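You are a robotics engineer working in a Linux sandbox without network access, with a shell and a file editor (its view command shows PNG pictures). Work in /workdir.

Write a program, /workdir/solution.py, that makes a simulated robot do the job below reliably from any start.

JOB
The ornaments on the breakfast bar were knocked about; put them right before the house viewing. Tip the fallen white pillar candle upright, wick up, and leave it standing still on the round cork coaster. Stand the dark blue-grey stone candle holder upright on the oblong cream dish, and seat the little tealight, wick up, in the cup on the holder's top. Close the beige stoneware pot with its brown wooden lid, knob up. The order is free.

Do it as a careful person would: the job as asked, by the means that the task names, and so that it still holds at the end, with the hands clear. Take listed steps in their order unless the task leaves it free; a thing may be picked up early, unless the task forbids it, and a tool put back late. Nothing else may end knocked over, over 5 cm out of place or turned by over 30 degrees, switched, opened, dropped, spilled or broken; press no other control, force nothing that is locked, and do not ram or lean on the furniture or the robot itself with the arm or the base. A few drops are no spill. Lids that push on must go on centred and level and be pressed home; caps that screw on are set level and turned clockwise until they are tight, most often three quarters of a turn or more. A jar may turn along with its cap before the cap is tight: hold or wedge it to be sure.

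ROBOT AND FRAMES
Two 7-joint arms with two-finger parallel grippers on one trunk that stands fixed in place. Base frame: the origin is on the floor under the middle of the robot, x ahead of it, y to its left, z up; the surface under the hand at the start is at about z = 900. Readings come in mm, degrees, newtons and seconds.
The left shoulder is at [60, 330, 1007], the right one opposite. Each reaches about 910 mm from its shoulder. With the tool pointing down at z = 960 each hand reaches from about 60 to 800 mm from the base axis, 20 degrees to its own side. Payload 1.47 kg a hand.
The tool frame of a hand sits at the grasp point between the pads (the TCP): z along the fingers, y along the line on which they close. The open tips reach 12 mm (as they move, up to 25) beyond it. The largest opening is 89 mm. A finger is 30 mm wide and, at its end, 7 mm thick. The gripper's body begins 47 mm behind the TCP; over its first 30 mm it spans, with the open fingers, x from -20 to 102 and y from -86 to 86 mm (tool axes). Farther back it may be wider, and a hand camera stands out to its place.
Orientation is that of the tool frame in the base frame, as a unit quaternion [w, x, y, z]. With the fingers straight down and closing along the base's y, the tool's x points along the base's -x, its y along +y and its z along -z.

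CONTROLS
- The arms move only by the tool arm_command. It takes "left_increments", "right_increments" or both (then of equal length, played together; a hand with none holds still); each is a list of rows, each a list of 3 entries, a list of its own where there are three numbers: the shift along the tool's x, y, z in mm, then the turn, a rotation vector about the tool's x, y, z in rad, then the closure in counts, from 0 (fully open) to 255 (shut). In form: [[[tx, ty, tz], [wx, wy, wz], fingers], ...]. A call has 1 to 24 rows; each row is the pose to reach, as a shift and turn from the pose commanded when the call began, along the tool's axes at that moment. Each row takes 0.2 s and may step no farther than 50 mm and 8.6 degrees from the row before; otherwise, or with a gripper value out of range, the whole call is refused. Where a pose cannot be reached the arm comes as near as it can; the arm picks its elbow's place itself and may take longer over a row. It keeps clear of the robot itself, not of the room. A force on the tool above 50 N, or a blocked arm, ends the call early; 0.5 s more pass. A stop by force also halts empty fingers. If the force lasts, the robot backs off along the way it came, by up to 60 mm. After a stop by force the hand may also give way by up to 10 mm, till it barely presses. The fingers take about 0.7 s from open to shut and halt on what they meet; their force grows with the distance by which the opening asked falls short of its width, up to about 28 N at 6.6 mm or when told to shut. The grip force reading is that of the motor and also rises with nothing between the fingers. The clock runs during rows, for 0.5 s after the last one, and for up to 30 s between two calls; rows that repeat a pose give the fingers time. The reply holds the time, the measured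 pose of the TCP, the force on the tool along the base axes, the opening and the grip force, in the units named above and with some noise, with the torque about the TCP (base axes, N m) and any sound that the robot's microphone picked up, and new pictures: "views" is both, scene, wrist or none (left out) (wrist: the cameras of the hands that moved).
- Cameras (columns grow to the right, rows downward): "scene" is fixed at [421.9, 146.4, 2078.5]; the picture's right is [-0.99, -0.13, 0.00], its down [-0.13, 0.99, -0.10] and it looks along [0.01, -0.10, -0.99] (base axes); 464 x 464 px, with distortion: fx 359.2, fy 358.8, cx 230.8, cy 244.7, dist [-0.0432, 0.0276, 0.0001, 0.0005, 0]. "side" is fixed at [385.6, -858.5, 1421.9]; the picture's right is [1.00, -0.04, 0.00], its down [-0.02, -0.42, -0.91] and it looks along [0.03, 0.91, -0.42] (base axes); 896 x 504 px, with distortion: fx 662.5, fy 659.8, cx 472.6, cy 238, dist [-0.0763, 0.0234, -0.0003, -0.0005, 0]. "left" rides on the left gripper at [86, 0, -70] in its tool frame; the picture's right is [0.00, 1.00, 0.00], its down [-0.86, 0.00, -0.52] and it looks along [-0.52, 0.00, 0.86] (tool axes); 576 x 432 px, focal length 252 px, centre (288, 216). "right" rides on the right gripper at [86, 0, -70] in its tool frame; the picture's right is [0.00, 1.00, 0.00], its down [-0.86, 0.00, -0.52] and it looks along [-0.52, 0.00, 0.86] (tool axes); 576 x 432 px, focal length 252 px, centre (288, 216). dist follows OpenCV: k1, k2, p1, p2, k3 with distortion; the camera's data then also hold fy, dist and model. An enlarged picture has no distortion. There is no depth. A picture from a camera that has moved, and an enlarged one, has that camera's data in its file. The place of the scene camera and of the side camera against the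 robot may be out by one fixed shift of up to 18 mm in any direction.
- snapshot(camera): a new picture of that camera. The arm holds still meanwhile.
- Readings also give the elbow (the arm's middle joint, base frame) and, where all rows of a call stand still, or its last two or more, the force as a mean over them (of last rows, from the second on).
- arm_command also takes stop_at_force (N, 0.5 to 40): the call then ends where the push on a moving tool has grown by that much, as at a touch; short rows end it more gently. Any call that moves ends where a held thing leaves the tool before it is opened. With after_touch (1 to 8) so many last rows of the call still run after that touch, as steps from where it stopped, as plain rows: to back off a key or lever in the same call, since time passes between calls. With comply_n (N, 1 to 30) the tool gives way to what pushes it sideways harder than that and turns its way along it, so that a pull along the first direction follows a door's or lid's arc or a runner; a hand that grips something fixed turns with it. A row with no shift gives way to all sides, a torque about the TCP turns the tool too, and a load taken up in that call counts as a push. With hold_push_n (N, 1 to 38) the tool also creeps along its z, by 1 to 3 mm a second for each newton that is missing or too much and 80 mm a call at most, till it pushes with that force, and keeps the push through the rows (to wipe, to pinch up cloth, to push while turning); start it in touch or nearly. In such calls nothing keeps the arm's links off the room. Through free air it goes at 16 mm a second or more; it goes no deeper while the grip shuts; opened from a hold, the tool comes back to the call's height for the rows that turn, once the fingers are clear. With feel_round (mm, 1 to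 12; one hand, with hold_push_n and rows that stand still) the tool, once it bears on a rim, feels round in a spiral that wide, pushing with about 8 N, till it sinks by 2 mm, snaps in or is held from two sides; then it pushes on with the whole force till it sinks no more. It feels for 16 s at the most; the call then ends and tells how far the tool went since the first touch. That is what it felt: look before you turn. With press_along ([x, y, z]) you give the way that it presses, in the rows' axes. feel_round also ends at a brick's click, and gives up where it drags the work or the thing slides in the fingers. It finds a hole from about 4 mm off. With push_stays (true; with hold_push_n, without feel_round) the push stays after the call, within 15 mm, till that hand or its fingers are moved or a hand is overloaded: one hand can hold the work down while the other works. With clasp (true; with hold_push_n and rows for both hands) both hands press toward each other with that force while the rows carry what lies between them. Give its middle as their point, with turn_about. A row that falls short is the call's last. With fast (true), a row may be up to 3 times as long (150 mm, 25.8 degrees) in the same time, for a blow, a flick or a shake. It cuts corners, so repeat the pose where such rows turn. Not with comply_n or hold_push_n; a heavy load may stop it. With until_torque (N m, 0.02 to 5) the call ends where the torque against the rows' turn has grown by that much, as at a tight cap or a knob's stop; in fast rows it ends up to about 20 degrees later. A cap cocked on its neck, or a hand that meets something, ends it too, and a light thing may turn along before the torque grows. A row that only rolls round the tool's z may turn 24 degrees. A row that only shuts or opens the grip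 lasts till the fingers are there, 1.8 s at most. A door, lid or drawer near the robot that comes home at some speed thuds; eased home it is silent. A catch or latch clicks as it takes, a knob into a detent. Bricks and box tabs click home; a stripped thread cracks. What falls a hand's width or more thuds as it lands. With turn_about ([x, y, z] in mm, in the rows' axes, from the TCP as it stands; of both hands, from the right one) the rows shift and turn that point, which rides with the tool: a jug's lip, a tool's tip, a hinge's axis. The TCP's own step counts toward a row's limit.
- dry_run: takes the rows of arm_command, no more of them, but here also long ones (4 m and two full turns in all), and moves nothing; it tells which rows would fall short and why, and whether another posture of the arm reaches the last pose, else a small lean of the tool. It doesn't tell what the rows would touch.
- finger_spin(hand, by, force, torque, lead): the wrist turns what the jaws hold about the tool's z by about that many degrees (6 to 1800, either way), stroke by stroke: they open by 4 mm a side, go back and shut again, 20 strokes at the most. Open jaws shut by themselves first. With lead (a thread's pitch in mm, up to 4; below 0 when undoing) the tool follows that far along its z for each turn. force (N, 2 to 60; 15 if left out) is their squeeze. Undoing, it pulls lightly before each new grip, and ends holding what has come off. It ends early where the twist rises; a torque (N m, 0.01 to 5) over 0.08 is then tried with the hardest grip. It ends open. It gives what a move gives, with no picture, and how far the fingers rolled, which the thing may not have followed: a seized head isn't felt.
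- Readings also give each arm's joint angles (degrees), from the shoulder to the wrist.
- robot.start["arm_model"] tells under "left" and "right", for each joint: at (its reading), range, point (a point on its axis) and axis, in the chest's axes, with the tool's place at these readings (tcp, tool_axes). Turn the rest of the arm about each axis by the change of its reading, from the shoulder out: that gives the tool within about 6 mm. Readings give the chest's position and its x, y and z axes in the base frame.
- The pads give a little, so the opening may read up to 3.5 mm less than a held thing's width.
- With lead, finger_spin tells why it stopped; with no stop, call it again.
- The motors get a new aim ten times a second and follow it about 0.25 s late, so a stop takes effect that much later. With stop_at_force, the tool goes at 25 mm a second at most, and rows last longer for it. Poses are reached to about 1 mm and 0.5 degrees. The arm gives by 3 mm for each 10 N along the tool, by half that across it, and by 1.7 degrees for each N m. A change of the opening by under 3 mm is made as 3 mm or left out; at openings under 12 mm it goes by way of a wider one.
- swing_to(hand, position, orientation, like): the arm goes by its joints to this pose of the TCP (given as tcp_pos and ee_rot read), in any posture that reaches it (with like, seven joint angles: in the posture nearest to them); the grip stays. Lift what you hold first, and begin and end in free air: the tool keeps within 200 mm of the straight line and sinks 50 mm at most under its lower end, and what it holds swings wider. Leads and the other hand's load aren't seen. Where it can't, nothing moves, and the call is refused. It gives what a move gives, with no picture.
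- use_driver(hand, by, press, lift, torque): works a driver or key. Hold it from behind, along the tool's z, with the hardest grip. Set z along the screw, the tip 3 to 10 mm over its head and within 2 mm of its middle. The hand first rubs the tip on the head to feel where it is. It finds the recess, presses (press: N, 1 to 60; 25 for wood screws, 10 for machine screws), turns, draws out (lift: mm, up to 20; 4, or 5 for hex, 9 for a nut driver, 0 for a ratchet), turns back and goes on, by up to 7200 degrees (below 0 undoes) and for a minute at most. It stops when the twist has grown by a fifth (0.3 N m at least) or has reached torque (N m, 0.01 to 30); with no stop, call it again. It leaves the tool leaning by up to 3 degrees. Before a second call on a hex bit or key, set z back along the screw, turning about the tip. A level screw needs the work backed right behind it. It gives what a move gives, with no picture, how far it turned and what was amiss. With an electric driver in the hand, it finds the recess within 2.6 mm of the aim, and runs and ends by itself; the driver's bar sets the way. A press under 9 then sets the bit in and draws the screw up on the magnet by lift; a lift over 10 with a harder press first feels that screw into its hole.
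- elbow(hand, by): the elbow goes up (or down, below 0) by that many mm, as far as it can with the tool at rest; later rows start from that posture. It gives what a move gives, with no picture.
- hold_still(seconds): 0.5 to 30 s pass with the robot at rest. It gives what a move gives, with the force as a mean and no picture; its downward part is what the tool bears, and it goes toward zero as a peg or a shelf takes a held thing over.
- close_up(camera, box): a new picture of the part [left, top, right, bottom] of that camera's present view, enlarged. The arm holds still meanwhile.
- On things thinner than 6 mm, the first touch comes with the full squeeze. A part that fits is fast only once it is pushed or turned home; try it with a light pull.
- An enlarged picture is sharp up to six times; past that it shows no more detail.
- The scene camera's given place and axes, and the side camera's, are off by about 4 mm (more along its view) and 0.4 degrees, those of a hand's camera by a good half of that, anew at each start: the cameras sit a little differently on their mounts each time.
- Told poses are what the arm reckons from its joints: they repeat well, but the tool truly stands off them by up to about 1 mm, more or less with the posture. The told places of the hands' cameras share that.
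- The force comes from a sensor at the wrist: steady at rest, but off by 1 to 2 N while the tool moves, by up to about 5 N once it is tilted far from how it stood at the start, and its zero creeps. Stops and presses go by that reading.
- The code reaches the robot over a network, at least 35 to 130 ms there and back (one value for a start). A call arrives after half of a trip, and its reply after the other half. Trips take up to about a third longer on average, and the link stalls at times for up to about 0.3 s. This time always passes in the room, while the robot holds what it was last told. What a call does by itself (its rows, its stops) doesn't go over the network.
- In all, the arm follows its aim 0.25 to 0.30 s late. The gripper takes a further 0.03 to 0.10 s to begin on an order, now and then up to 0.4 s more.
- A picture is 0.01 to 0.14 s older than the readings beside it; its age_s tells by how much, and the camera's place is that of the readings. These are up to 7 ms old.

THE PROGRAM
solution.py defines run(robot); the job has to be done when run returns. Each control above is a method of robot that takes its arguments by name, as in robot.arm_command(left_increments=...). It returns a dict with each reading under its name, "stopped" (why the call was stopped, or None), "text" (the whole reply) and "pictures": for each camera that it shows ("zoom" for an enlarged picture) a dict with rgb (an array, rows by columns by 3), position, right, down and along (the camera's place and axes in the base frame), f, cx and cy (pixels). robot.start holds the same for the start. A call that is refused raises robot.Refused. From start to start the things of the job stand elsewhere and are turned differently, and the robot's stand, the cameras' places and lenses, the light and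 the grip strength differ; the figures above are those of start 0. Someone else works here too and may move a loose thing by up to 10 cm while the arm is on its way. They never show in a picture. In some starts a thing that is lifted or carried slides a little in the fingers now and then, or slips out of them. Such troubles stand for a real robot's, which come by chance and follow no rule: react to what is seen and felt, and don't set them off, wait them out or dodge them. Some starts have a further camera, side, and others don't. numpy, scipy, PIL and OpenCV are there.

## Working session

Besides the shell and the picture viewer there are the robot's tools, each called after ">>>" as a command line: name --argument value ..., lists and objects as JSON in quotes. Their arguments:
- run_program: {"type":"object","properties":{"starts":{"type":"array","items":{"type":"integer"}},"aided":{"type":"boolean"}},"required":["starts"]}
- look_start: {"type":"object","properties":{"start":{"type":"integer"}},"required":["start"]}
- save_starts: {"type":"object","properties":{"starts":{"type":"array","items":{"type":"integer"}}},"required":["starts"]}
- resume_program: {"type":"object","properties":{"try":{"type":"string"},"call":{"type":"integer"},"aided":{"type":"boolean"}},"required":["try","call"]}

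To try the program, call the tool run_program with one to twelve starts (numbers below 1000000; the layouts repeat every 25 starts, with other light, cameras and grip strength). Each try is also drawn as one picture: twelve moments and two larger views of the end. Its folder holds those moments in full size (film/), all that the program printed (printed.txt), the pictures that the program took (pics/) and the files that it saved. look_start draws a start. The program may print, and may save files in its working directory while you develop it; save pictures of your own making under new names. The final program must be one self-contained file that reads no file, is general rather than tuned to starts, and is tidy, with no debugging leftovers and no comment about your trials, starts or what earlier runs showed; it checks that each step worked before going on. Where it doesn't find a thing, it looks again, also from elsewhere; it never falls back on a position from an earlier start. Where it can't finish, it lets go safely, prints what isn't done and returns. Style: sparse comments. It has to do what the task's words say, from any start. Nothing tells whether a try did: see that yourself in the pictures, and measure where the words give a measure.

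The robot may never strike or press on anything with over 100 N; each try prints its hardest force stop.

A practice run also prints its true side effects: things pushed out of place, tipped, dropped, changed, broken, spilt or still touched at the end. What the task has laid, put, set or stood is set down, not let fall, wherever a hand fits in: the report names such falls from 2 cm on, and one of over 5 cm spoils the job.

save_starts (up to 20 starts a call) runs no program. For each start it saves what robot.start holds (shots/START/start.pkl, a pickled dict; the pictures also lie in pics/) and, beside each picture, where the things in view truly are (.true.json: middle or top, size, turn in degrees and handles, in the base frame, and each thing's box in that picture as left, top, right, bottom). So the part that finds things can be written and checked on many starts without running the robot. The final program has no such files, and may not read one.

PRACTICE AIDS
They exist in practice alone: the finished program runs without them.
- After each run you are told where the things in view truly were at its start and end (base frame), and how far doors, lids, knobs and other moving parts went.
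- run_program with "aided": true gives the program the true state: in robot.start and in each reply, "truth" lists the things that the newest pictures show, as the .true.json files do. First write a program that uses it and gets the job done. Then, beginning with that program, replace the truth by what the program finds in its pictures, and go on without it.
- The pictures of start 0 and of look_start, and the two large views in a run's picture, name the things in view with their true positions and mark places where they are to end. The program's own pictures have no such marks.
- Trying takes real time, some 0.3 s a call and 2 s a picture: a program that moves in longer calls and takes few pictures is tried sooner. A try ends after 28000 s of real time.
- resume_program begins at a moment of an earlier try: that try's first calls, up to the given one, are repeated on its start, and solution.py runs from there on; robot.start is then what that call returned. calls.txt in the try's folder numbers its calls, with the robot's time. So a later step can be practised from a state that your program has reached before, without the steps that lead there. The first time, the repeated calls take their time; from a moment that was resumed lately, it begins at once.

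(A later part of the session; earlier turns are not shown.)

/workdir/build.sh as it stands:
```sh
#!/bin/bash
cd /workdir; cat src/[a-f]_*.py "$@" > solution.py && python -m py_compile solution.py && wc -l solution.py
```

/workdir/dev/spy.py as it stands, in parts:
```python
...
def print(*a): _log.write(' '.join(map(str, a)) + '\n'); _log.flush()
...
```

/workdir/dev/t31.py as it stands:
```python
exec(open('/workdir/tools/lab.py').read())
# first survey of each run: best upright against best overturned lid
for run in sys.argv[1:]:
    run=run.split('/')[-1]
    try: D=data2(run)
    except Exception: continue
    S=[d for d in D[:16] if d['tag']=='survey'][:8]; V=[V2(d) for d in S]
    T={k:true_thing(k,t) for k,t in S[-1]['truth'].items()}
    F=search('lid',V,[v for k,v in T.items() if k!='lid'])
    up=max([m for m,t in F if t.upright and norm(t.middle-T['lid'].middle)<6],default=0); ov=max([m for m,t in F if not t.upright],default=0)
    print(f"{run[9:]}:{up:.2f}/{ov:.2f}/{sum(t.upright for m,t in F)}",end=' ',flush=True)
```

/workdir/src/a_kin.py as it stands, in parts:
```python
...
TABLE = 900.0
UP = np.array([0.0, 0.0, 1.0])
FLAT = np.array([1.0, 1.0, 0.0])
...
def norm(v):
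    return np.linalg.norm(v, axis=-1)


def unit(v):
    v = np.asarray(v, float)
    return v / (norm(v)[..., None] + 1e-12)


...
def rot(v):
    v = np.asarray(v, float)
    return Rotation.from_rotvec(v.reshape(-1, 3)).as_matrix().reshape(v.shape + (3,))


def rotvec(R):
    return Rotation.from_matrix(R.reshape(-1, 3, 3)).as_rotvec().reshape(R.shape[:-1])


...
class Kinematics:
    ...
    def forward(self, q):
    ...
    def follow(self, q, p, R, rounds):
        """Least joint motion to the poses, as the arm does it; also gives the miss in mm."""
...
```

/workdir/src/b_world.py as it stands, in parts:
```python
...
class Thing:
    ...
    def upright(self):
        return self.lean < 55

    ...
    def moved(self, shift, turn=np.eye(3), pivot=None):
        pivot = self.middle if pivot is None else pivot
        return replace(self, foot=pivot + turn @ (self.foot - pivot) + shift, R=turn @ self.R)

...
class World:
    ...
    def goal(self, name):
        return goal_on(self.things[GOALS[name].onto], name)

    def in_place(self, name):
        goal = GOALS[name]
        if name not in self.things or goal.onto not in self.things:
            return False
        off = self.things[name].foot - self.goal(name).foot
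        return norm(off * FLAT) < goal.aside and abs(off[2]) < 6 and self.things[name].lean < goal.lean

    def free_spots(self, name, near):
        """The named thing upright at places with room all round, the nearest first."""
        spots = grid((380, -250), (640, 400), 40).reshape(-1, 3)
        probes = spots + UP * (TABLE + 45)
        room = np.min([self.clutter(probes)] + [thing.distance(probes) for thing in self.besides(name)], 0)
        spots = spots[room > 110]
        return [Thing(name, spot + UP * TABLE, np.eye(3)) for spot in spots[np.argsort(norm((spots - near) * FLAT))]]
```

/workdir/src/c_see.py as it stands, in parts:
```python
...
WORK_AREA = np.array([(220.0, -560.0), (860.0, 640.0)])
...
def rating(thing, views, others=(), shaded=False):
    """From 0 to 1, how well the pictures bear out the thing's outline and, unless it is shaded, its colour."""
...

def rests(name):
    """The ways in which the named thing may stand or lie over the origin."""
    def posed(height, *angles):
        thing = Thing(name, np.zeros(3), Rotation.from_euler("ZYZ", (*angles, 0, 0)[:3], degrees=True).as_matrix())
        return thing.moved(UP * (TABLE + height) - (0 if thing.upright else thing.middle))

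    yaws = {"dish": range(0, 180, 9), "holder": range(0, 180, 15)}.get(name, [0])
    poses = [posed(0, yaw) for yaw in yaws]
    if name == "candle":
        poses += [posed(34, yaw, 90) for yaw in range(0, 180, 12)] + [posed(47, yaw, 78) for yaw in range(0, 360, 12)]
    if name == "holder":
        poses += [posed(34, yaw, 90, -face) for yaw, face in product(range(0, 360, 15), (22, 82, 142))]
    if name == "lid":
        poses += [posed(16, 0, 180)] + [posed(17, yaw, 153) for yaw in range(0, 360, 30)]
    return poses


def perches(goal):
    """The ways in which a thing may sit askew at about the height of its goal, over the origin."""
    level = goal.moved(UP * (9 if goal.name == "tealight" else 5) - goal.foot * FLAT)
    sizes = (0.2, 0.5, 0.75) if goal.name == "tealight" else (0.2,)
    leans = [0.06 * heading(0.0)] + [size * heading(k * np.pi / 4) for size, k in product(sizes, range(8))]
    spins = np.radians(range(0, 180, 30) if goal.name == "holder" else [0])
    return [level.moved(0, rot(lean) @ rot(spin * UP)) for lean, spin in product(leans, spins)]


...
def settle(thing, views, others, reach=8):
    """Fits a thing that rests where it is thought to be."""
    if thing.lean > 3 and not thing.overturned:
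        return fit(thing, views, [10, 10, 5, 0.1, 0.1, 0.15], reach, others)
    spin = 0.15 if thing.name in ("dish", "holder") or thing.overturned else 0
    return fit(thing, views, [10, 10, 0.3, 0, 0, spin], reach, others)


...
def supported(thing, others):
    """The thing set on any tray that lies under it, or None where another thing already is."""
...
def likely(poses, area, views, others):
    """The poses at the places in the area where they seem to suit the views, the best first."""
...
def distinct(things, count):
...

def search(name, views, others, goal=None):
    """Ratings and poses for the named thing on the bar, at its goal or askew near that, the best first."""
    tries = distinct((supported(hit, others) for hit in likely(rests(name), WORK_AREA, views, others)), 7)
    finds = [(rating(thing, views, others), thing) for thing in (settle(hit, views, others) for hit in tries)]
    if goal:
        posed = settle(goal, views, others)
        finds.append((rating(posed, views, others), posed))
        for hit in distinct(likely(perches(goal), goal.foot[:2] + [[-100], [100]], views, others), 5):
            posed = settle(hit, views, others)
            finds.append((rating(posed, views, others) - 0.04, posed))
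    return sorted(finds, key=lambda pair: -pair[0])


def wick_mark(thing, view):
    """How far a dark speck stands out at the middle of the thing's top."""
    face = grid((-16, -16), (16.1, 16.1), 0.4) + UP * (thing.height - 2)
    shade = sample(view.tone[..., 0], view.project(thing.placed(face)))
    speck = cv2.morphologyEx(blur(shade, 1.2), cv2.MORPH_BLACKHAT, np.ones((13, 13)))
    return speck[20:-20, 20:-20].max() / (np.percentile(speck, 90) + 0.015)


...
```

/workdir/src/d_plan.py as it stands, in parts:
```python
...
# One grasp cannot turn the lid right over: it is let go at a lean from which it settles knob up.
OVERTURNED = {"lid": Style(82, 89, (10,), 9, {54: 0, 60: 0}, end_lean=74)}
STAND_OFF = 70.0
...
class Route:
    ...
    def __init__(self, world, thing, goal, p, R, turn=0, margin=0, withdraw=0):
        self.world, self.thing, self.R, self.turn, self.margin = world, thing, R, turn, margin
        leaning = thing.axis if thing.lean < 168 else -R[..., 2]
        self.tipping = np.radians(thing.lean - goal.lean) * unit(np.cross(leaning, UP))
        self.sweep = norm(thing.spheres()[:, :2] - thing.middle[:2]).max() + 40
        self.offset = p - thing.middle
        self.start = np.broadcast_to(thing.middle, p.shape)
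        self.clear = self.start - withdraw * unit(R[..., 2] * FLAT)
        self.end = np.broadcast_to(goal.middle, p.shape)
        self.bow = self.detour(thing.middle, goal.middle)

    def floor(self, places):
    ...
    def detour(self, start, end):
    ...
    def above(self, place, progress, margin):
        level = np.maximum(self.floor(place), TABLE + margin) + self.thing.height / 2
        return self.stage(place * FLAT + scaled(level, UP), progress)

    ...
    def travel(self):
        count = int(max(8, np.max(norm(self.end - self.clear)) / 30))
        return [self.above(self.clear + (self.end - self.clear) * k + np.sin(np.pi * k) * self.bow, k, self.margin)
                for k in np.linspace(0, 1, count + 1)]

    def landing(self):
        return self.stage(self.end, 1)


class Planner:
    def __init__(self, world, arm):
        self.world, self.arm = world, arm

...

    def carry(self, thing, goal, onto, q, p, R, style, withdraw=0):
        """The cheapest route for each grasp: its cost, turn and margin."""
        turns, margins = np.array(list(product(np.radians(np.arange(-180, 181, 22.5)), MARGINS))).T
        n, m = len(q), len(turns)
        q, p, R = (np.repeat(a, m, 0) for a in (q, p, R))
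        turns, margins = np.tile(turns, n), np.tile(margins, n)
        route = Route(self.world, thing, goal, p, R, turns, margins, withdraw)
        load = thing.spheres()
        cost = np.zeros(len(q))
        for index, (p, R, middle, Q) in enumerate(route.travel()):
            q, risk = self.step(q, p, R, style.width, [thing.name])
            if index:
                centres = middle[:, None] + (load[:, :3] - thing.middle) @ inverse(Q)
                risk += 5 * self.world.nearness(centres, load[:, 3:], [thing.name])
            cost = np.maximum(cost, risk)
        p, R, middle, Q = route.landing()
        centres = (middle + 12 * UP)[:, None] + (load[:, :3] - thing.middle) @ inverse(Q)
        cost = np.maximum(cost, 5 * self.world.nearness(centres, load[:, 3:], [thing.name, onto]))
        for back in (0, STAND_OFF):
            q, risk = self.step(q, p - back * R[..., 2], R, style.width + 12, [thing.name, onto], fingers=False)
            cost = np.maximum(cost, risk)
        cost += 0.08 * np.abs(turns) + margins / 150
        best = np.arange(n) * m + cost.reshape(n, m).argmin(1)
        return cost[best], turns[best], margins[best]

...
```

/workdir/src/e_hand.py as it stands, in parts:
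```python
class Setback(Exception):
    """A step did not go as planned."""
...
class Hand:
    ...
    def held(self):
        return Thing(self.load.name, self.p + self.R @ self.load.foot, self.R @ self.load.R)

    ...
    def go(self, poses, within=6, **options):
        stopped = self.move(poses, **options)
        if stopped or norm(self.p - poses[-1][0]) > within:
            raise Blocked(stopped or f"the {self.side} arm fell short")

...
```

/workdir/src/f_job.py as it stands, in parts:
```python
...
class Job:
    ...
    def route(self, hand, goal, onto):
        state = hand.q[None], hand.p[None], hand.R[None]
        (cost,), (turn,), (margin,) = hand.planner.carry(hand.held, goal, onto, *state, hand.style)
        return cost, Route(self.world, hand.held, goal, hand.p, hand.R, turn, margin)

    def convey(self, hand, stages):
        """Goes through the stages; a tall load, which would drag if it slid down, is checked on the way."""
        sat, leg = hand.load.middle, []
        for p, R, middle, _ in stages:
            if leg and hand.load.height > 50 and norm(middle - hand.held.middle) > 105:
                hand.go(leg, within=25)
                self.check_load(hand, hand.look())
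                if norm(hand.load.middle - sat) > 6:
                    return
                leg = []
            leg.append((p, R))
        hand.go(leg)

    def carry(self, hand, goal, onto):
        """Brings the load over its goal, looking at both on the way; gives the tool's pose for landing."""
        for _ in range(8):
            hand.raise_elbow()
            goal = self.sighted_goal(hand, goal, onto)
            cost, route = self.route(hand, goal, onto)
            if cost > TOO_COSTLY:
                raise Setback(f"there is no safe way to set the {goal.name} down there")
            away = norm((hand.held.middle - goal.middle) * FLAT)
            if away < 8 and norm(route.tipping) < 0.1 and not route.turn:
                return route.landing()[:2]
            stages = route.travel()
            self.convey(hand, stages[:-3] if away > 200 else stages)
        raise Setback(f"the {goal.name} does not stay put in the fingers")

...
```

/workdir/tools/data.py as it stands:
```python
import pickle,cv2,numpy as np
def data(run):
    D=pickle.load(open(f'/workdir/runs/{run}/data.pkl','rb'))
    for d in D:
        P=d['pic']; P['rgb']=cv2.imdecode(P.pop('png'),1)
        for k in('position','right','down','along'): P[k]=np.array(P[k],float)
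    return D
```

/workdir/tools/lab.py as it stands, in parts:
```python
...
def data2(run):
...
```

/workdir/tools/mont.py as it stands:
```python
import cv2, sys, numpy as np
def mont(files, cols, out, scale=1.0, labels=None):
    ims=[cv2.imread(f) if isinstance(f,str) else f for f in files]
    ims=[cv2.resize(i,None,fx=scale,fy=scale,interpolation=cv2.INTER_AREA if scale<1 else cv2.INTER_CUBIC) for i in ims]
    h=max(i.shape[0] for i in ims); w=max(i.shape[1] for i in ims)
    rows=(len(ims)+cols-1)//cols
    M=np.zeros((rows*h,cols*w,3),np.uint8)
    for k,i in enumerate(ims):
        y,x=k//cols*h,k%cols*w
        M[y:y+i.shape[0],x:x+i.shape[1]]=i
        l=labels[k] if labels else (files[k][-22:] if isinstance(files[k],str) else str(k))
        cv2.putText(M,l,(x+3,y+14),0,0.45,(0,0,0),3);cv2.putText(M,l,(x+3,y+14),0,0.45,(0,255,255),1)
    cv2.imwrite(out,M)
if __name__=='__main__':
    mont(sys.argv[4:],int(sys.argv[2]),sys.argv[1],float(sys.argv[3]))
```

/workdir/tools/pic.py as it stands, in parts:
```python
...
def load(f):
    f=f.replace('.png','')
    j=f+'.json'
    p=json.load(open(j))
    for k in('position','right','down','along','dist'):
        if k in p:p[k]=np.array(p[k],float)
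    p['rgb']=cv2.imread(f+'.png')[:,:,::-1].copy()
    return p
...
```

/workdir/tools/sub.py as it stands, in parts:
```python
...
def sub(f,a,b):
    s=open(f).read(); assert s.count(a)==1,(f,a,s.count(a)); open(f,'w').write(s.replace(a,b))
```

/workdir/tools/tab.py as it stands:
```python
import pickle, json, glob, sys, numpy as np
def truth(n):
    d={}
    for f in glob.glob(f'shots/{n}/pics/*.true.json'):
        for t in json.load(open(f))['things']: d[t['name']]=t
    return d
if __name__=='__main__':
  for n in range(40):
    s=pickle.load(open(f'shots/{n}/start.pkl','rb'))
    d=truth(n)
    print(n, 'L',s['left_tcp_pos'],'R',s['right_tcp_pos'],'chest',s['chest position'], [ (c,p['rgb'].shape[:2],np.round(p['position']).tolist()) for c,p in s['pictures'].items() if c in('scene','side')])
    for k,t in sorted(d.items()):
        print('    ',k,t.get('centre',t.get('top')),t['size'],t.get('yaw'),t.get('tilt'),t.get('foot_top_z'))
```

```bash
cd /workdir && export OMP_NUM_THREADS=1 && cat > dev/t32.py <<'EOF'
exec(open('/workdir/tools/lab.py').read())
np.set_printoptions(precision=0,suppress=True,linewidth=200)
s=pickle.load(open('/workdir/shots/0/start.pkl','rb'))
def rows(run):
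    f=open(f'/workdir/runs/{run}/data2.pkl','rb'); out=[]
    while True:
        try: e=pickle.load(f); e.pop('pic'); out.append(e)
        except Exception: return out
for run in sys.argv[1:]:
    D=[d for d in rows(run) if (d['load'] or [''])[0]=='holder']; print(run); prev=None
    for d in D:
        K=Kinematics(s['arm_model'][d['side']],s['chest position']); P=K.forward(d['q'][None])[0][0]
        txt=''
        if prev is not None:
            q=prev['q'][None]
            for k in np.linspace(.1,1,10):
                q,_=K.follow(q,(prev['p']+(d['p']-prev['p'])*k)[None],(rot(rotvec(d['R']@prev['R'].T)*k)@prev['R'])[None],4)
            txt=f"model {np.degrees(q[0])} elbow {K.forward(q)[0][0,3]}"
        if prev is None or norm(d['p']-prev['p'])>40: print(d['n'],d['p'],np.degrees(d['q']),'elbow',P[3],'wrist',P[5],txt)
        prev=d
EOF
python dev/t32.py 030_start108 025_start76 026_start83
```

```text
030_start108
51 [ 586. -371. 1026.] [ 40.   2. -50. 154. -13. -51.   7.] elbow [ 122. -331. 1298.] wrist [ 328. -380. 1018.] 
52 [ 514. -316. 1060.] [ 55. -40. -77. 157. -61. -25.   5.] elbow [  -2. -507. 1238.] wrist [ 289. -441. 1052.] model [ 37. -12. -64. 151. -72. -50.  29.] elbow [  59. -390. 1298.]
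53 [ 445. -257. 1060.] [ 63. -99. -77. 159. -55.  32. -27.] elbow [ -25. -613.  973.] wrist [ 273. -449. 1060.] model [ 63. -99. -77. 159. -56.  32. -27.] elbow [ -25. -613.  970.]
54 [ 377. -199. 1059.] [  50.  -56.  -57.  154.   37.   54. -101.] elbow [ -51. -533. 1193.] wrist [ 278. -424. 1139.] model [  74. -110.  -74.  154.  -38.   55.  -43.] elbow [  30. -613.  919.]
55 [ 311. -137. 1041.] [  89.  -47.  -78.  135.   26.   82. -111.] elbow [ 108. -538. 1214.] wrist [ 400. -361. 1132.] model [  89.  -47.  -78.  135.   26.   82. -111.] elbow [ 108. -537. 1215.]
025_start76
61 [ 586. -372. 1026.] [ 39.   3. -51. 154. -15. -52.   9.] elbow [ 124. -330. 1298.] wrist [ 329. -384. 1017.] 
62 [ 567. -350. 1060.] [ 44. -14. -55. 157. -20. -42.  -0.] elbow [  62. -389. 1299.] wrist [ 311. -383. 1051.] model [ 38. -12. -50. 156. -23. -42.   4.] elbow [  65. -378. 1301.]
63 [ 527. -306. 1059.] [ 50. -27. -67. 159. -46. -35.   4.] elbow [  25. -448. 1278.] wrist [ 291. -409. 1051.] model [ 51. -27. -67. 159. -45. -35.   3.] elbow [  24. -451. 1276.]
64 [ 490. -262. 1060.] [ 61. -50. -78. 157. -74. -17.  10.] elbow [  -1. -545. 1203.] wrist [ 294. -430. 1051.] model [ 61. -51. -79. 157. -74. -17.  10.] elbow [  -2. -548. 1200.]
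65 [ 451. -216. 1060.] [ 69. -88. -79. 160. -67.  17. -12.] elbow [   2. -621. 1028.] wrist [ 283. -412. 1052.] model [ 68. -88. -79. 160. -67.  17. -12.] elbow [   1. -621. 1029.]
66 [ 413. -170. 1060.] [ 75. -98. -77. 160. -56.  30. -25.] elbow [  33. -625.  979.] wrist [ 286. -395. 1059.] model [ 75. -98. -77. 160. -57.  30. -24.] elbow [  33. -625.  976.]
67 [ 414. -170. 1154.] [ 83. -95. -59. 152. -48.  36. -16.] elbow [  70. -627. 1008.] wrist [ 297. -400. 1150.] model [ 83. -94. -59. 152. -47.  35. -17.] elbow [  68. -627. 1012.]
68 [ 371. -119. 1155.] [ 16. -60.  28. 157. -50.  30.  81.] elbow [-168. -372. 1193.] wrist [ 127. -182. 1210.] model [ 19. -59.  27. 156. -52.  32.  83.] elbow [-162. -381. 1198.]
70 [ 351.  -87. 1038.] [-22. -46.  83. 131. -29.  73. 109.] elbow [-114. -205. 1214.] wrist [ 137.   26. 1127.] model [-21. -46.  83. 131. -30.  73. 110.] elbow [-112. -206. 1216.]
026_start83
44 [ 587. -371. 1026.] [ 35.   3. -45. 154. -14. -52.   8.] elbow [ 125. -331. 1297.] wrist [ 329. -381. 1016.] 
45 [ 515. -315. 1060.] [ 42. -24. -63. 159. -54. -39.  11.] elbow [  19. -429. 1284.] wrist [ 282. -426. 1051.] model [ 32. -17. -55. 158. -58. -44.  18.] elbow [  35. -396. 1296.]
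46 [ 445. -256. 1060.] [ 50. -31. -76. 152. -99. -41.  36.] elbow [   9. -471. 1264.] wrist [ 298. -468. 1064.] model [  51.  -32.  -76.  152. -100.  -40.   37.] elbow [   7. -476. 1261.]
47 [ 376. -198. 1059.] [  58.  -26.  -78.  149. -114.  -56.   44.] elbow [  41. -460. 1274.] wrist [ 327. -452. 1070.] model [  58.  -26.  -78.  149. -114.  -56.   43.] elbow [  41. -459. 1275.]
48 [ 307. -139. 1041.] [  81.  -23.  -90.  148. -119.  -64.   39.] elbow [  94. -452. 1276.] wrist [ 353. -392. 1047.] model [  81.  -23.  -90.  148. -119.  -64.   39.] elbow [  94. -450. 1277.]
```

```bash
cd /workdir && export OMP_NUM_THREADS=1 && cat > /tmp/e5.py <<'EOF'
exec(open('tools/sub.py').read())
s=open('src/f_job.py').read()
a=s.index('    def convey(self'); b=s.index('    def carry(self')
s=s[:a]+s[b:]
open('src/f_job.py','w').write(s)
sub('src/f_job.py', '''        for _ in range(8):
            hand.raise''', '''        for _ in range(14):
            hand.raise''')
sub('src/f_job.py', '''            away = norm((hand.held.middle - goal.middle) * FLAT)
            if away < 8 and norm(route.tipping) < 0.1 and not route.turn:
                return route.landing()[:2]
            stages = route.travel()
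            self.convey(hand, stages[:-3] if away > 200 else stages)
''', '''            if route.length < 8 and norm(route.tipping) < 0.1 and not route.turn:
                return route.landing()[:2]
            hand.go(route.next_leg())
''')
sub('src/d_plan.py', '''        self.bow = self.detour(thing.middle, goal.middle)
''', '''        self.length = np.max(norm((self.end - self.clear) * FLAT))
        self.bow = self.detour(thing.middle, goal.middle)
''')
sub('src/d_plan.py', '''        count = int(max(8, np.max(norm(self.end - self.clear)) / 30))
        return [self.above(self.clear + (self.end - self.clear) * k + np.sin(np.pi * k) * self.bow, k, self.margin)
                for k in np.linspace(0, 1, count + 1)]
''', '''        return [self.above(self.clear + (self.end - self.clear) * k + np.sin(np.pi * k) * self.bow, k, self.margin)
                for k in np.linspace(0, 1, 1 + int(max(8, self.length / 30)))]

    def next_leg(self):
        """The stages up to the next look, which comes soon for a tall thing: it would drag if it slid down."""
        stages = self.travel()
        if self.thing.height > 50:
            return stages[:1 + int((len(stages) - 1) * 120 / max(self.length, 120))]
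        return stages[:-3] if self.length > 200 else stages
''')
sub('src/d_plan.py', "{54: 0, 60: 0}, end_lean=74", "{56: 0, 60: 0}, end_lean=71")
s=open('src/c_see.py').read()
a=s.index('def rests(name):'); b=s.index('def perches(goal):')
s=s[:a]+'''def resting(name, height, yaw, lean=0, spin=0):
    """The named thing over the origin, with its foot at that height, or its middle if it is not upright."""
    thing = Thing(name, np.zeros(3), Rotation.from_euler("ZYZ", (yaw, lean, spin), degrees=True).as_matrix())
    return thing.moved(UP * (TABLE + height) - (0 if thing.upright else thing.middle))


def rests(name):
    """The ways in which the named thing may stand or lie."""
    ways = [(0, yaw) for yaw in {"dish": range(0, 180, 9), "holder": range(0, 180, 15)}.get(name, [0])]
    if name == "candle":
        ways += [(34, yaw, 90) for yaw in range(0, 180, 12)] + [(47, yaw, 78) for yaw in range(0, 360, 12)]
    if name == "holder":
        ways += [(34, yaw, 90, -face) for yaw, face in product(range(0, 360, 15), (22, 82, 142))]
    return [resting(name, *way) for way in ways]


'''+s[b:]
a=s.index('def search(name'); b=s.index('def wick_mark')
s=s[:a]+'''def search(name, views, others, goal=None):
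    """Ratings and poses for the named thing on the bar, at its goal or askew near that, the best first."""
    def rated(hits, count, handicap=0.0):
        fits = [settle(hit, views, others) for hit in distinct(hits, count)]
        return [(rating(thing, views, others) - handicap, thing) for thing in fits]

    finds = rated((supported(hit, others) for hit in likely(rests(name), WORK_AREA, views, others)), 7)
    if name == "lid":
        on_knob = [resting(name, 16, 0, 180)] + [resting(name, 17, yaw, 153) for yaw in range(0, 360, 30)]
        finds += rated(likely(on_knob, WORK_AREA, views, others), 6, 0.05)
    if goal:
        finds += rated([goal], 1)
        finds += rated(likely(perches(goal), goal.foot[:2] + [[-100], [100]], views, others), 5, 0.04)
    return sorted(finds, key=lambda pair: -pair[0])


'''+s[b:]
open('src/c_see.py','w').write(s)
EOF
python /tmp/e5.py && ./build.sh dev/spy.py && cat dev/odd.py | head -50; python dev/t31.py runs/024_start63 runs/026_start89
```

```text
1467 solution.py


# ---- development only: spoils the first placing of each thing, to practise the recovery
_set_down, SPOILT = Job.set_down, set()
def scenario(job):
    key = [int(t['centre'][0]) for t in job.link.robot.start['truth'] if t['name'] == 'tealight']
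    return CASES.get(key[0] if key else 0, {})
def set_down(self, hand, goal, onto):
    name = goal.name; case = scenario(self).get(name)
    if name in SPOILT or not case: return _set_down(self, hand, goal, onto)
    SPOILT.add(name); shift, tip = case
    print('SPOIL', name, case)
    if shift == 'free':
        goal, onto, shift = self.world.free_spots(name, MIDDLE)[0], None, (0, 0)
    if shift == 'aside':
        self.put_aside(hand); hand.load = None; raise Setback('spoilt')
    p, R = self.carry(hand, goal, onto)
    off = np.r_[shift, 0.] if onto != 'dish' else self.world.things['dish'].R @ np.r_[shift, 0.]
    if tip == 'feel':
        hand.go([(p + off + UP * 11, R)], pace=5)
        if self.lower(hand, goal, onto, p + off, R): return
        hand.go([(hand.p + UP * 20, hand.R)]); return _set_down(self, hand, goal, onto)
    Q = rot(np.radians(tip) * unit(np.cross(R[:, 2], -UP) + 1e-9))
    p, R = goal.foot + off + Q @ (p - goal.foot), Q @ R
    hand.move([(p + UP * (25 + tip / 3), R)])
    if tip < 60: hand.move([(p - UP * 15, R)], stop_at_force=3)
    hand.load = None
    raise Setback('spoilt')
Job.set_down = set_down
63:0.40/0.32/7 89:0.47/0.34/4 
```

```bash
cd /workdir && cat > dev/tumble.py <<'EOF'


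# ---- development only: lets the lid tumble off the pot's rim once, and does the lid alone
_set_down, SPOILT = Job.set_down, set()
def set_down(self, hand, goal, onto):
    if SPOILT or onto != 'pot': return _set_down(self, hand, goal, onto)
    SPOILT.add(1)
    key = int([t['centre'][0] for t in self.link.robot.start['truth'] if t['name'] == 'tealight'][0])
    p, R = self.carry(hand, goal, onto)
    spot = self.world.free_spots('lid', goal.foot)[0]
    size = 44 + key % 5 * 3
    print('SPOIL', size)
    hand.go([(p + size * unit((spot.foot - goal.foot) * FLAT) + UP * 28, R)])
    hand.load = None
    raise Setback('spoilt')
Job.set_down = set_down
Job.undone = lambda self: [] if self.world.in_place('lid') else ['lid']
EOF
./build.sh dev/tumble.py dev/spy.py
```

```text
1484 solution.py
```

>>> run_program --starts '[0,1,2,4,6,9,12]' --aided true

```text
start 0: the program ran to its end; ended at 248 s after 93 calls; force stops 0; side effects: none; picture: runs/031_start0/film.png
truly, at the start (base frame, mm): pillar candle middle [556.0, 55.0, 934.0], turned -2.0 degrees; coaster middle [458.0, 213.0, 903.0], turned 170.0 degrees; stone candle holder middle [684.0, -322.0, 962.0], turned -68.0 degrees; butter dish middle [307.0, -149.0, 908.0], turned 74.0 degrees; tealight middle [346.0, 290.0, 908.0], turned -75.0 degrees; candle holder cup top [684.0, -322.0, 1007.0], turned -90.0 degrees; wooden lid middle [550.0, -85.0, 916.0], turned -89.0 degrees; stoneware pot middle [441.0, 467.0, 937.0], turned -152.0 degrees
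truly, at the end (base frame, mm): pillar candle middle [556.0, 55.0, 934.0], turned -2.0 degrees; coaster middle [458.0, 213.0, 903.0], turned 170.0 degrees; stone candle holder middle [684.0, -322.0, 962.0], turned -68.0 degrees; butter dish middle [307.0, -149.0, 908.0], turned 74.0 degrees; tealight middle [346.0, 290.0, 908.0], turned -75.0 degrees; candle holder cup top [684.0, -322.0, 1007.0], turned -90.0 degrees; wooden lid middle [441.0, 468.0, 986.0], turned -127.0 degrees; stoneware pot middle [441.0, 467.0, 937.0], turned -152.0 degrees; leaf bunch middle [750.0, -370.0, 1092.0], turned -90.0 degrees; teaspoon middle [615.0, 510.0, 907.0], turned -82.0 degrees
truly, parts that move: kettle switch turns from 0 (shut) to 14 (open) degrees: 0 at the start, 0 to 0 on the way, 0 at the end
All is in place. setbacks 1 ARM 0 []

start 1: the program ran to its end; ended at 355 s after 130 calls; force stops 0; side effects: none; picture: runs/031_start1/film.png
truly, at the start (base frame, mm): pillar candle middle [607.0, -1.0, 934.0], turned 0.0 degrees; coaster middle [516.0, 287.0, 903.0], turned -167.0 degrees; stone candle holder middle [684.0, -372.0, 962.0], turned -68.0 degrees; butter dish middle [357.0, -94.0, 908.0], turned 53.0 degrees; tealight middle [446.0, 24.0, 908.0], turned -145.0 degrees; candle holder cup top [684.0, -372.0, 1007.0], turned -90.0 degrees; wooden lid middle [550.0, -135.0, 916.0], turned -89.0 degrees; stoneware pot middle [315.0, 427.0, 937.0], turned 35.0 degrees
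truly, at the end (base frame, mm): pillar candle middle [607.0, -1.0, 934.0], turned 0.0 degrees; coaster middle [516.0, 287.0, 903.0], turned -167.0 degrees; stone candle holder middle [684.0, -372.0, 962.0], turned -68.0 degrees; butter dish middle [357.0, -94.0, 908.0], turned 53.0 degrees; tealight middle [446.0, 24.0, 908.0], turned -145.0 degrees; candle holder cup top [684.0, -372.0, 1007.0], turned -90.0 degrees; wooden lid middle [316.0, 428.0, 986.0], turned -143.0 degrees; stoneware pot middle [315.0, 428.0, 937.0], turned 35.0 degrees; leaf bunch middle [750.0, -420.0, 1092.0], turned -90.0 degrees; teaspoon middle [615.0, 460.0, 907.0], turned -82.0 degrees
All is in place. setbacks 1 ARM 0 []

start 2: the program ran to its end; ended at 317 s after 120 calls; force stops 0; side effects: none; picture: runs/031_start2/film.png
truly, at the start (base frame, mm): pillar candle middle [606.0, 5.0, 934.0], turned -2.0 degrees; coaster middle [536.0, 274.0, 903.0], turned -134.0 degrees; stone candle holder middle [734.0, -372.0, 962.0], turned -68.0 degrees; butter dish middle [474.0, -104.0, 908.0], turned -91.0 degrees; tealight middle [708.0, -18.0, 908.0], turned -140.0 degrees; candle holder cup top [734.0, -372.0, 1007.0], turned -90.0 degrees; wooden lid middle [600.0, -135.0, 916.0], turned -89.0 degrees; stoneware pot middle [386.0, 224.0, 937.0], turned 97.0 degrees
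truly, at the end (base frame, mm): pillar candle middle [606.0, 5.0, 934.0], turned -2.0 degrees; coaster middle [536.0, 274.0, 903.0], turned -134.0 degrees; stone candle holder middle [734.0, -372.0, 962.0], turned -68.0 degrees; butter dish middle [474.0, -104.0, 908.0], turned -91.0 degrees; tealight middle [708.0, -18.0, 908.0], turned -140.0 degrees; candle holder cup top [734.0, -372.0, 1007.0], turned -90.0 degrees; wooden lid middle [386.0, 223.0, 986.0], turned -150.0 degrees; stoneware pot middle [386.0, 224.0, 937.0], turned 97.0 degrees; leaf bunch middle [800.0, -420.0, 1092.0], turned -90.0 degrees
All is in place. setbacks 2 ARM 0 []

start 4: the program ran to its end; ended at 414 s after 153 calls; force stops 0; side effects: none; picture: runs/031_start4/film.png
truly, at the start (base frame, mm): pillar candle middle [556.0, -45.0, 934.0], turned -2.0 degrees; coaster middle [655.0, 47.0, 903.0], turned -107.0 degrees; stone candle holder middle [684.0, -422.0, 962.0], turned -68.0 degrees; butter dish middle [333.0, -131.0, 908.0], turned 8.0 degrees; tealight middle [448.0, 32.0, 908.0], turned -113.0 degrees; candle holder cup top [684.0, -422.0, 1007.0], turned -90.0 degrees; wooden lid middle [550.0, -185.0, 916.0], turned -89.0 degrees; stoneware pot middle [498.0, 287.0, 937.0], turned -12.0 degrees; mug middle [720.0, 230.0, 947.0], turned -120.0 degrees
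truly, at the end (base frame, mm): pillar candle middle [556.0, -45.0, 934.0], turned -2.0 degrees; coaster middle [655.0, 47.0, 903.0], turned -107.0 degrees; stone candle holder middle [684.0, -422.0, 962.0], turned -68.0 degrees; butter dish middle [333.0, -131.0, 908.0], turned 8.0 degrees; tealight middle [448.0, 32.0, 908.0], turned -113.0 degrees; candle holder cup top [684.0, -422.0, 1007.0], turned -90.0 degrees; wooden lid middle [497.0, 290.0, 986.0], turned -64.0 degrees; stoneware pot middle [497.0, 291.0, 937.0], turned -12.0 degrees; leaf bunch middle [750.0, -470.0, 1092.0], turned -90.0 degrees; sugar bowl lid middle [680.0, 520.0, 976.0], turned -90.0 degrees; teaspoon middle [615.0, 410.0, 907.0], turned -82.0 degrees
truly, parts that move: kettle switch turns from 0 (shut) to 14 (open) degrees: 0 at the start, 0 to 0 on the way, 0 at the end
All is in place. setbacks 1 ARM 0 []

start 6: the program ran to its end; ended at 288 s after 111 calls; force stops 0; side effects: none; picture: runs/031_start6/film.png
truly, at the start (base frame, mm): pillar candle middle [620.0, -8.0, 934.0], turned -1.0 degrees; coaster middle [633.0, 216.0, 903.0], turned -167.0 degrees; stone candle holder middle [734.0, -372.0, 962.0], turned -68.0 degrees; butter dish middle [380.0, 103.0, 908.0], turned -55.0 degrees; tealight middle [741.0, 143.0, 908.0], turned -24.0 degrees; candle holder cup top [734.0, -372.0, 1007.0], turned -90.0 degrees; wooden lid middle [600.0, -135.0, 916.0], turned -89.0 degrees; stoneware pot middle [550.0, 86.0, 937.0], turned -23.0 degrees
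truly, at the end (base frame, mm): pillar candle middle [620.0, -8.0, 934.0], turned -1.0 degrees; coaster middle [633.0, 216.0, 903.0], turned -167.0 degrees; stone candle holder middle [734.0, -372.0, 962.0], turned -68.0 degrees; butter dish middle [380.0, 103.0, 908.0], turned -55.0 degrees; tealight middle [741.0, 143.0, 908.0], turned -24.0 degrees; candle holder cup top [734.0, -372.0, 1007.0], turned -90.0 degrees; wooden lid middle [550.0, 86.0, 986.0], turned -90.0 degrees; stoneware pot middle [550.0, 86.0, 937.0], turned -23.0 degrees; leaf bunch middle [800.0, -420.0, 1092.0], turned -90.0 degrees
All is in place. setbacks 1 ARM 0 []

start 9: the program ran to its end; ended at 241 s after 93 calls; force stops 0; side effects: none; picture: runs/031_start9/film.png
truly, at the start (base frame, mm): pillar candle middle [556.0, 56.0, 934.0], turned -2.0 degrees; coaster middle [447.0, 213.0, 903.0], turned -165.0 degrees; stone candle holder middle [684.0, -322.0, 962.0], turned -68.0 degrees; butter dish middle [338.0, -135.0, 908.0], turned -147.0 degrees; tealight middle [612.0, 216.0, 908.0], turned -36.0 degrees; candle holder cup top [684.0, -322.0, 1007.0], turned -90.0 degrees; wooden lid middle [550.0, -85.0, 916.0], turned -89.0 degrees; stoneware pot middle [433.0, 403.0, 937.0], turned 102.0 degrees; leaf bunch middle [750.0, -370.0, 1092.0], turned -90.0 degrees
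truly, at the end (base frame, mm): pillar candle middle [556.0, 56.0, 934.0], turned -2.0 degrees; coaster middle [447.0, 213.0, 903.0], turned -165.0 degrees; stone candle holder middle [684.0, -322.0, 962.0], turned -68.0 degrees; butter dish middle [338.0, -135.0, 908.0], turned -147.0 degrees; tealight middle [612.0, 216.0, 908.0], turned -36.0 degrees; candle holder cup top [684.0, -322.0, 1007.0], turned -90.0 degrees; wooden lid middle [433.0, 403.0, 986.0], turned 60.0 degrees; stoneware pot middle [433.0, 404.0, 937.0], turned 102.0 degrees; leaf bunch middle [750.0, -370.0, 1092.0], turned -90.0 degrees; teaspoon middle [615.0, 510.0, 907.0], turned -82.0 degrees
All is in place. setbacks 1 ARM 0 []

start 12: the program ran to its end; ended at 236 s after 93 calls; force stops 0; side effects: none; picture: runs/031_start12/film.png
truly, at the start (base frame, mm): pillar candle middle [606.0, -45.0, 934.0], turned -2.0 degrees; coaster middle [429.0, 405.0, 903.0], turned 83.0 degrees; stone candle holder middle [734.0, -422.0, 962.0], turned -68.0 degrees; butter dish middle [423.0, -170.0, 908.0], turned -128.0 degrees; tealight middle [624.0, 265.0, 908.0], turned 176.0 degrees; candle holder cup top [734.0, -422.0, 1007.0], turned -90.0 degrees; wooden lid middle [600.0, -185.0, 916.0], turned -89.0 degrees; stoneware pot middle [418.0, 123.0, 937.0], turned 83.0 degrees; leaf bunch middle [800.0, -470.0, 1092.0], turned -90.0 degrees
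truly, at the end (base frame, mm): pillar candle middle [606.0, -45.0, 934.0], turned -2.0 degrees; coaster middle [429.0, 405.0, 903.0], turned 83.0 degrees; stone candle holder middle [734.0, -422.0, 962.0], turned -68.0 degrees; butter dish middle [423.0, -170.0, 908.0], turned -128.0 degrees; tealight middle [624.0, 265.0, 908.0], turned 176.0 degrees; candle holder cup top [734.0, -422.0, 1007.0], turned -90.0 degrees; wooden lid middle [418.0, 124.0, 986.0], turned -92.0 degrees; stoneware pot middle [418.0, 123.0, 937.0], turned 83.0 degrees; leaf bunch middle [800.0, -470.0, 1092.0], turned -90.0 degrees
All is in place. setbacks 1 ARM 0 []
```

```bash
cd /workdir; ls; cat build.sh; wc -l src/*.py; ls runs | tail -20
```

```text
__pycache__
build.sh
dev
old
pics
runs
shots
solution.py
src
start0
tools
#!/bin/bash
cd /workdir; cat src/[a-f]_*.py "$@" > solution.py && python -m py_compile solution.py && wc -l solution.py
  123 src/a_kin.py
  213 src/b_world.py
  383 src/c_see.py
  199 src/d_plan.py
  165 src/e_hand.py
  303 src/f_job.py
 1386 total
028_start101
028_start102
028_start103
028_start104
028_start105
028_start106
028_start107
028_start108
028_start109
028_start110
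028_start111
029_start108
030_start108
031_start0
031_start1
031_start12
031_start2
031_start4
031_start6
031_start9
```

```bash
cd /workdir; cat tools/brief.sh; tools/brief.sh 031 | head -150
```

```text
#!/bin/bash
# brief.sh RUN [pattern]
for d in /workdir/runs/$1_start*; do echo "--- $(basename $d)"; grep -E "${2:-next_plan|Setback|lower#|check_placed|put_aside|Not done|Trace|Error}" $d/log.txt | sed -e 's/ c=[0-9]*//' -e 's/^ *//' | cut -c1-150; done
--- 031_start0
next_plan#15 t=60 == lid>pot left cost 0.8 yaw -60 tilt 0
Setback: spoilt
next_plan#28 t=185 == lid>pot left cost 0.7 yaw -60 tilt 0
lower#35 t=234 True foot [0.6 0.4 0.1] lean 0.9
check_placed#36 t=238 0.58 in place True lid [441.6 468.3 987.3] lean 0.6 ERR [0.6 0.3 1.3] true tilt 0
--- 031_start1
next_plan#15 t=62 == lid>pot left cost 1.5 yaw -90 tilt 9
Setback: spoilt
next_plan#28 t=190 == lid>None left cost 2.6 yaw 99 tilt 33
next_plan#40 t=294 == lid>pot left cost 0.7 yaw 0 tilt 0
lower#47 t=343 True foot [ 0.2  0.5 -1.2] lean 0.9
check_placed#48 t=347 0.57 in place True lid [316.2 428.4 986.1] lean 1.0 ERR [0.2 0.4 0.1] true tilt 0
--- 031_start12
next_plan#15 t=61 == lid>pot right cost 0.7 yaw -30 tilt 0
Setback: spoilt
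next_plan#28 t=178 == lid>pot right cost 0.7 yaw -30 tilt 0
lower#35 t=225 True foot [ 0.3  1.  -0.5] lean 0.4
check_placed#36 t=229 0.59 in place True lid [418.4 123.5 987. ] lean 0.6 ERR [ 0.4 -0.5  1. ] true tilt 0
--- 031_start2
next_plan#15 t=61 == lid>pot right cost 1.5 yaw -75 tilt -9
Setback: the lid is not where it was seen
next_plan#25 t=165 == lid>pot right cost 1.5 yaw -75 tilt -9
Setback: spoilt
next_plan#38 t=263 == lid>pot left cost 0.7 yaw 60 tilt 0
lower#44 t=307 True foot [-0.1 -0.4 -1.3] lean 0.6
check_placed#45 t=311 0.58 in place True lid [385.7 223.5 986.6] lean 0.9 ERR [-0.3  0.5  0.6] true tilt 0
--- 031_start4
next_plan#15 t=61 == lid>pot left cost 2.7 yaw -60 tilt 17
Setback: spoilt
next_plan#28 t=185 == lid>None left cost 2.6 yaw -139 tilt 33
next_plan#40 t=295 == lid>pot left cost 0.7 yaw -75 tilt 0
lower#48 t=362 True foot [-0.4  4.6 -1.6] lean 0.9
check_placed#49 t=366 0.60 in place False lid [497.5 291.6 986.1] lean 0.7 ERR [-0.5 -0.4  0.1] true tilt 0
next_plan#51 t=375 == lid>pot left cost 0.7 yaw 61 tilt -1
lower#56 t=403 True foot [-0.3 -0.  -0.9] lean 0.3
check_placed#57 t=407 0.61 in place True lid [496.6 290.6 986.8] lean 1.1 ERR [-0.4  0.6  0.8] true tilt 0
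--- 031_start6
next_plan#23 t=138 == lid>pot right cost 1.4 yaw 15 tilt 9
Setback: spoilt
next_plan#36 t=224 == lid>pot left cost 0.7 yaw -90 tilt 0
lower#43 t=275 True foot [ 0.2  0.5 -1.4] lean 0.7
check_placed#44 t=279 0.59 in place True lid [549.8  85.3 985.8] lean 0.3 ERR [-0.2 -0.7 -0.2] true tilt 0
--- 031_start9
next_plan#15 t=60 == lid>pot left cost 0.8 yaw -90 tilt 0
Setback: spoilt
next_plan#28 t=183 == lid>pot left cost 0.7 yaw 30 tilt 0
lower#35 t=230 True foot [-0.1 -0.5 -1.4] lean 0.1
check_placed#36 t=234 0.62 in place True lid [434.3 403.3 986.5] lean 1.0 ERR [1.3 0.3 0.5] true tilt 0
```

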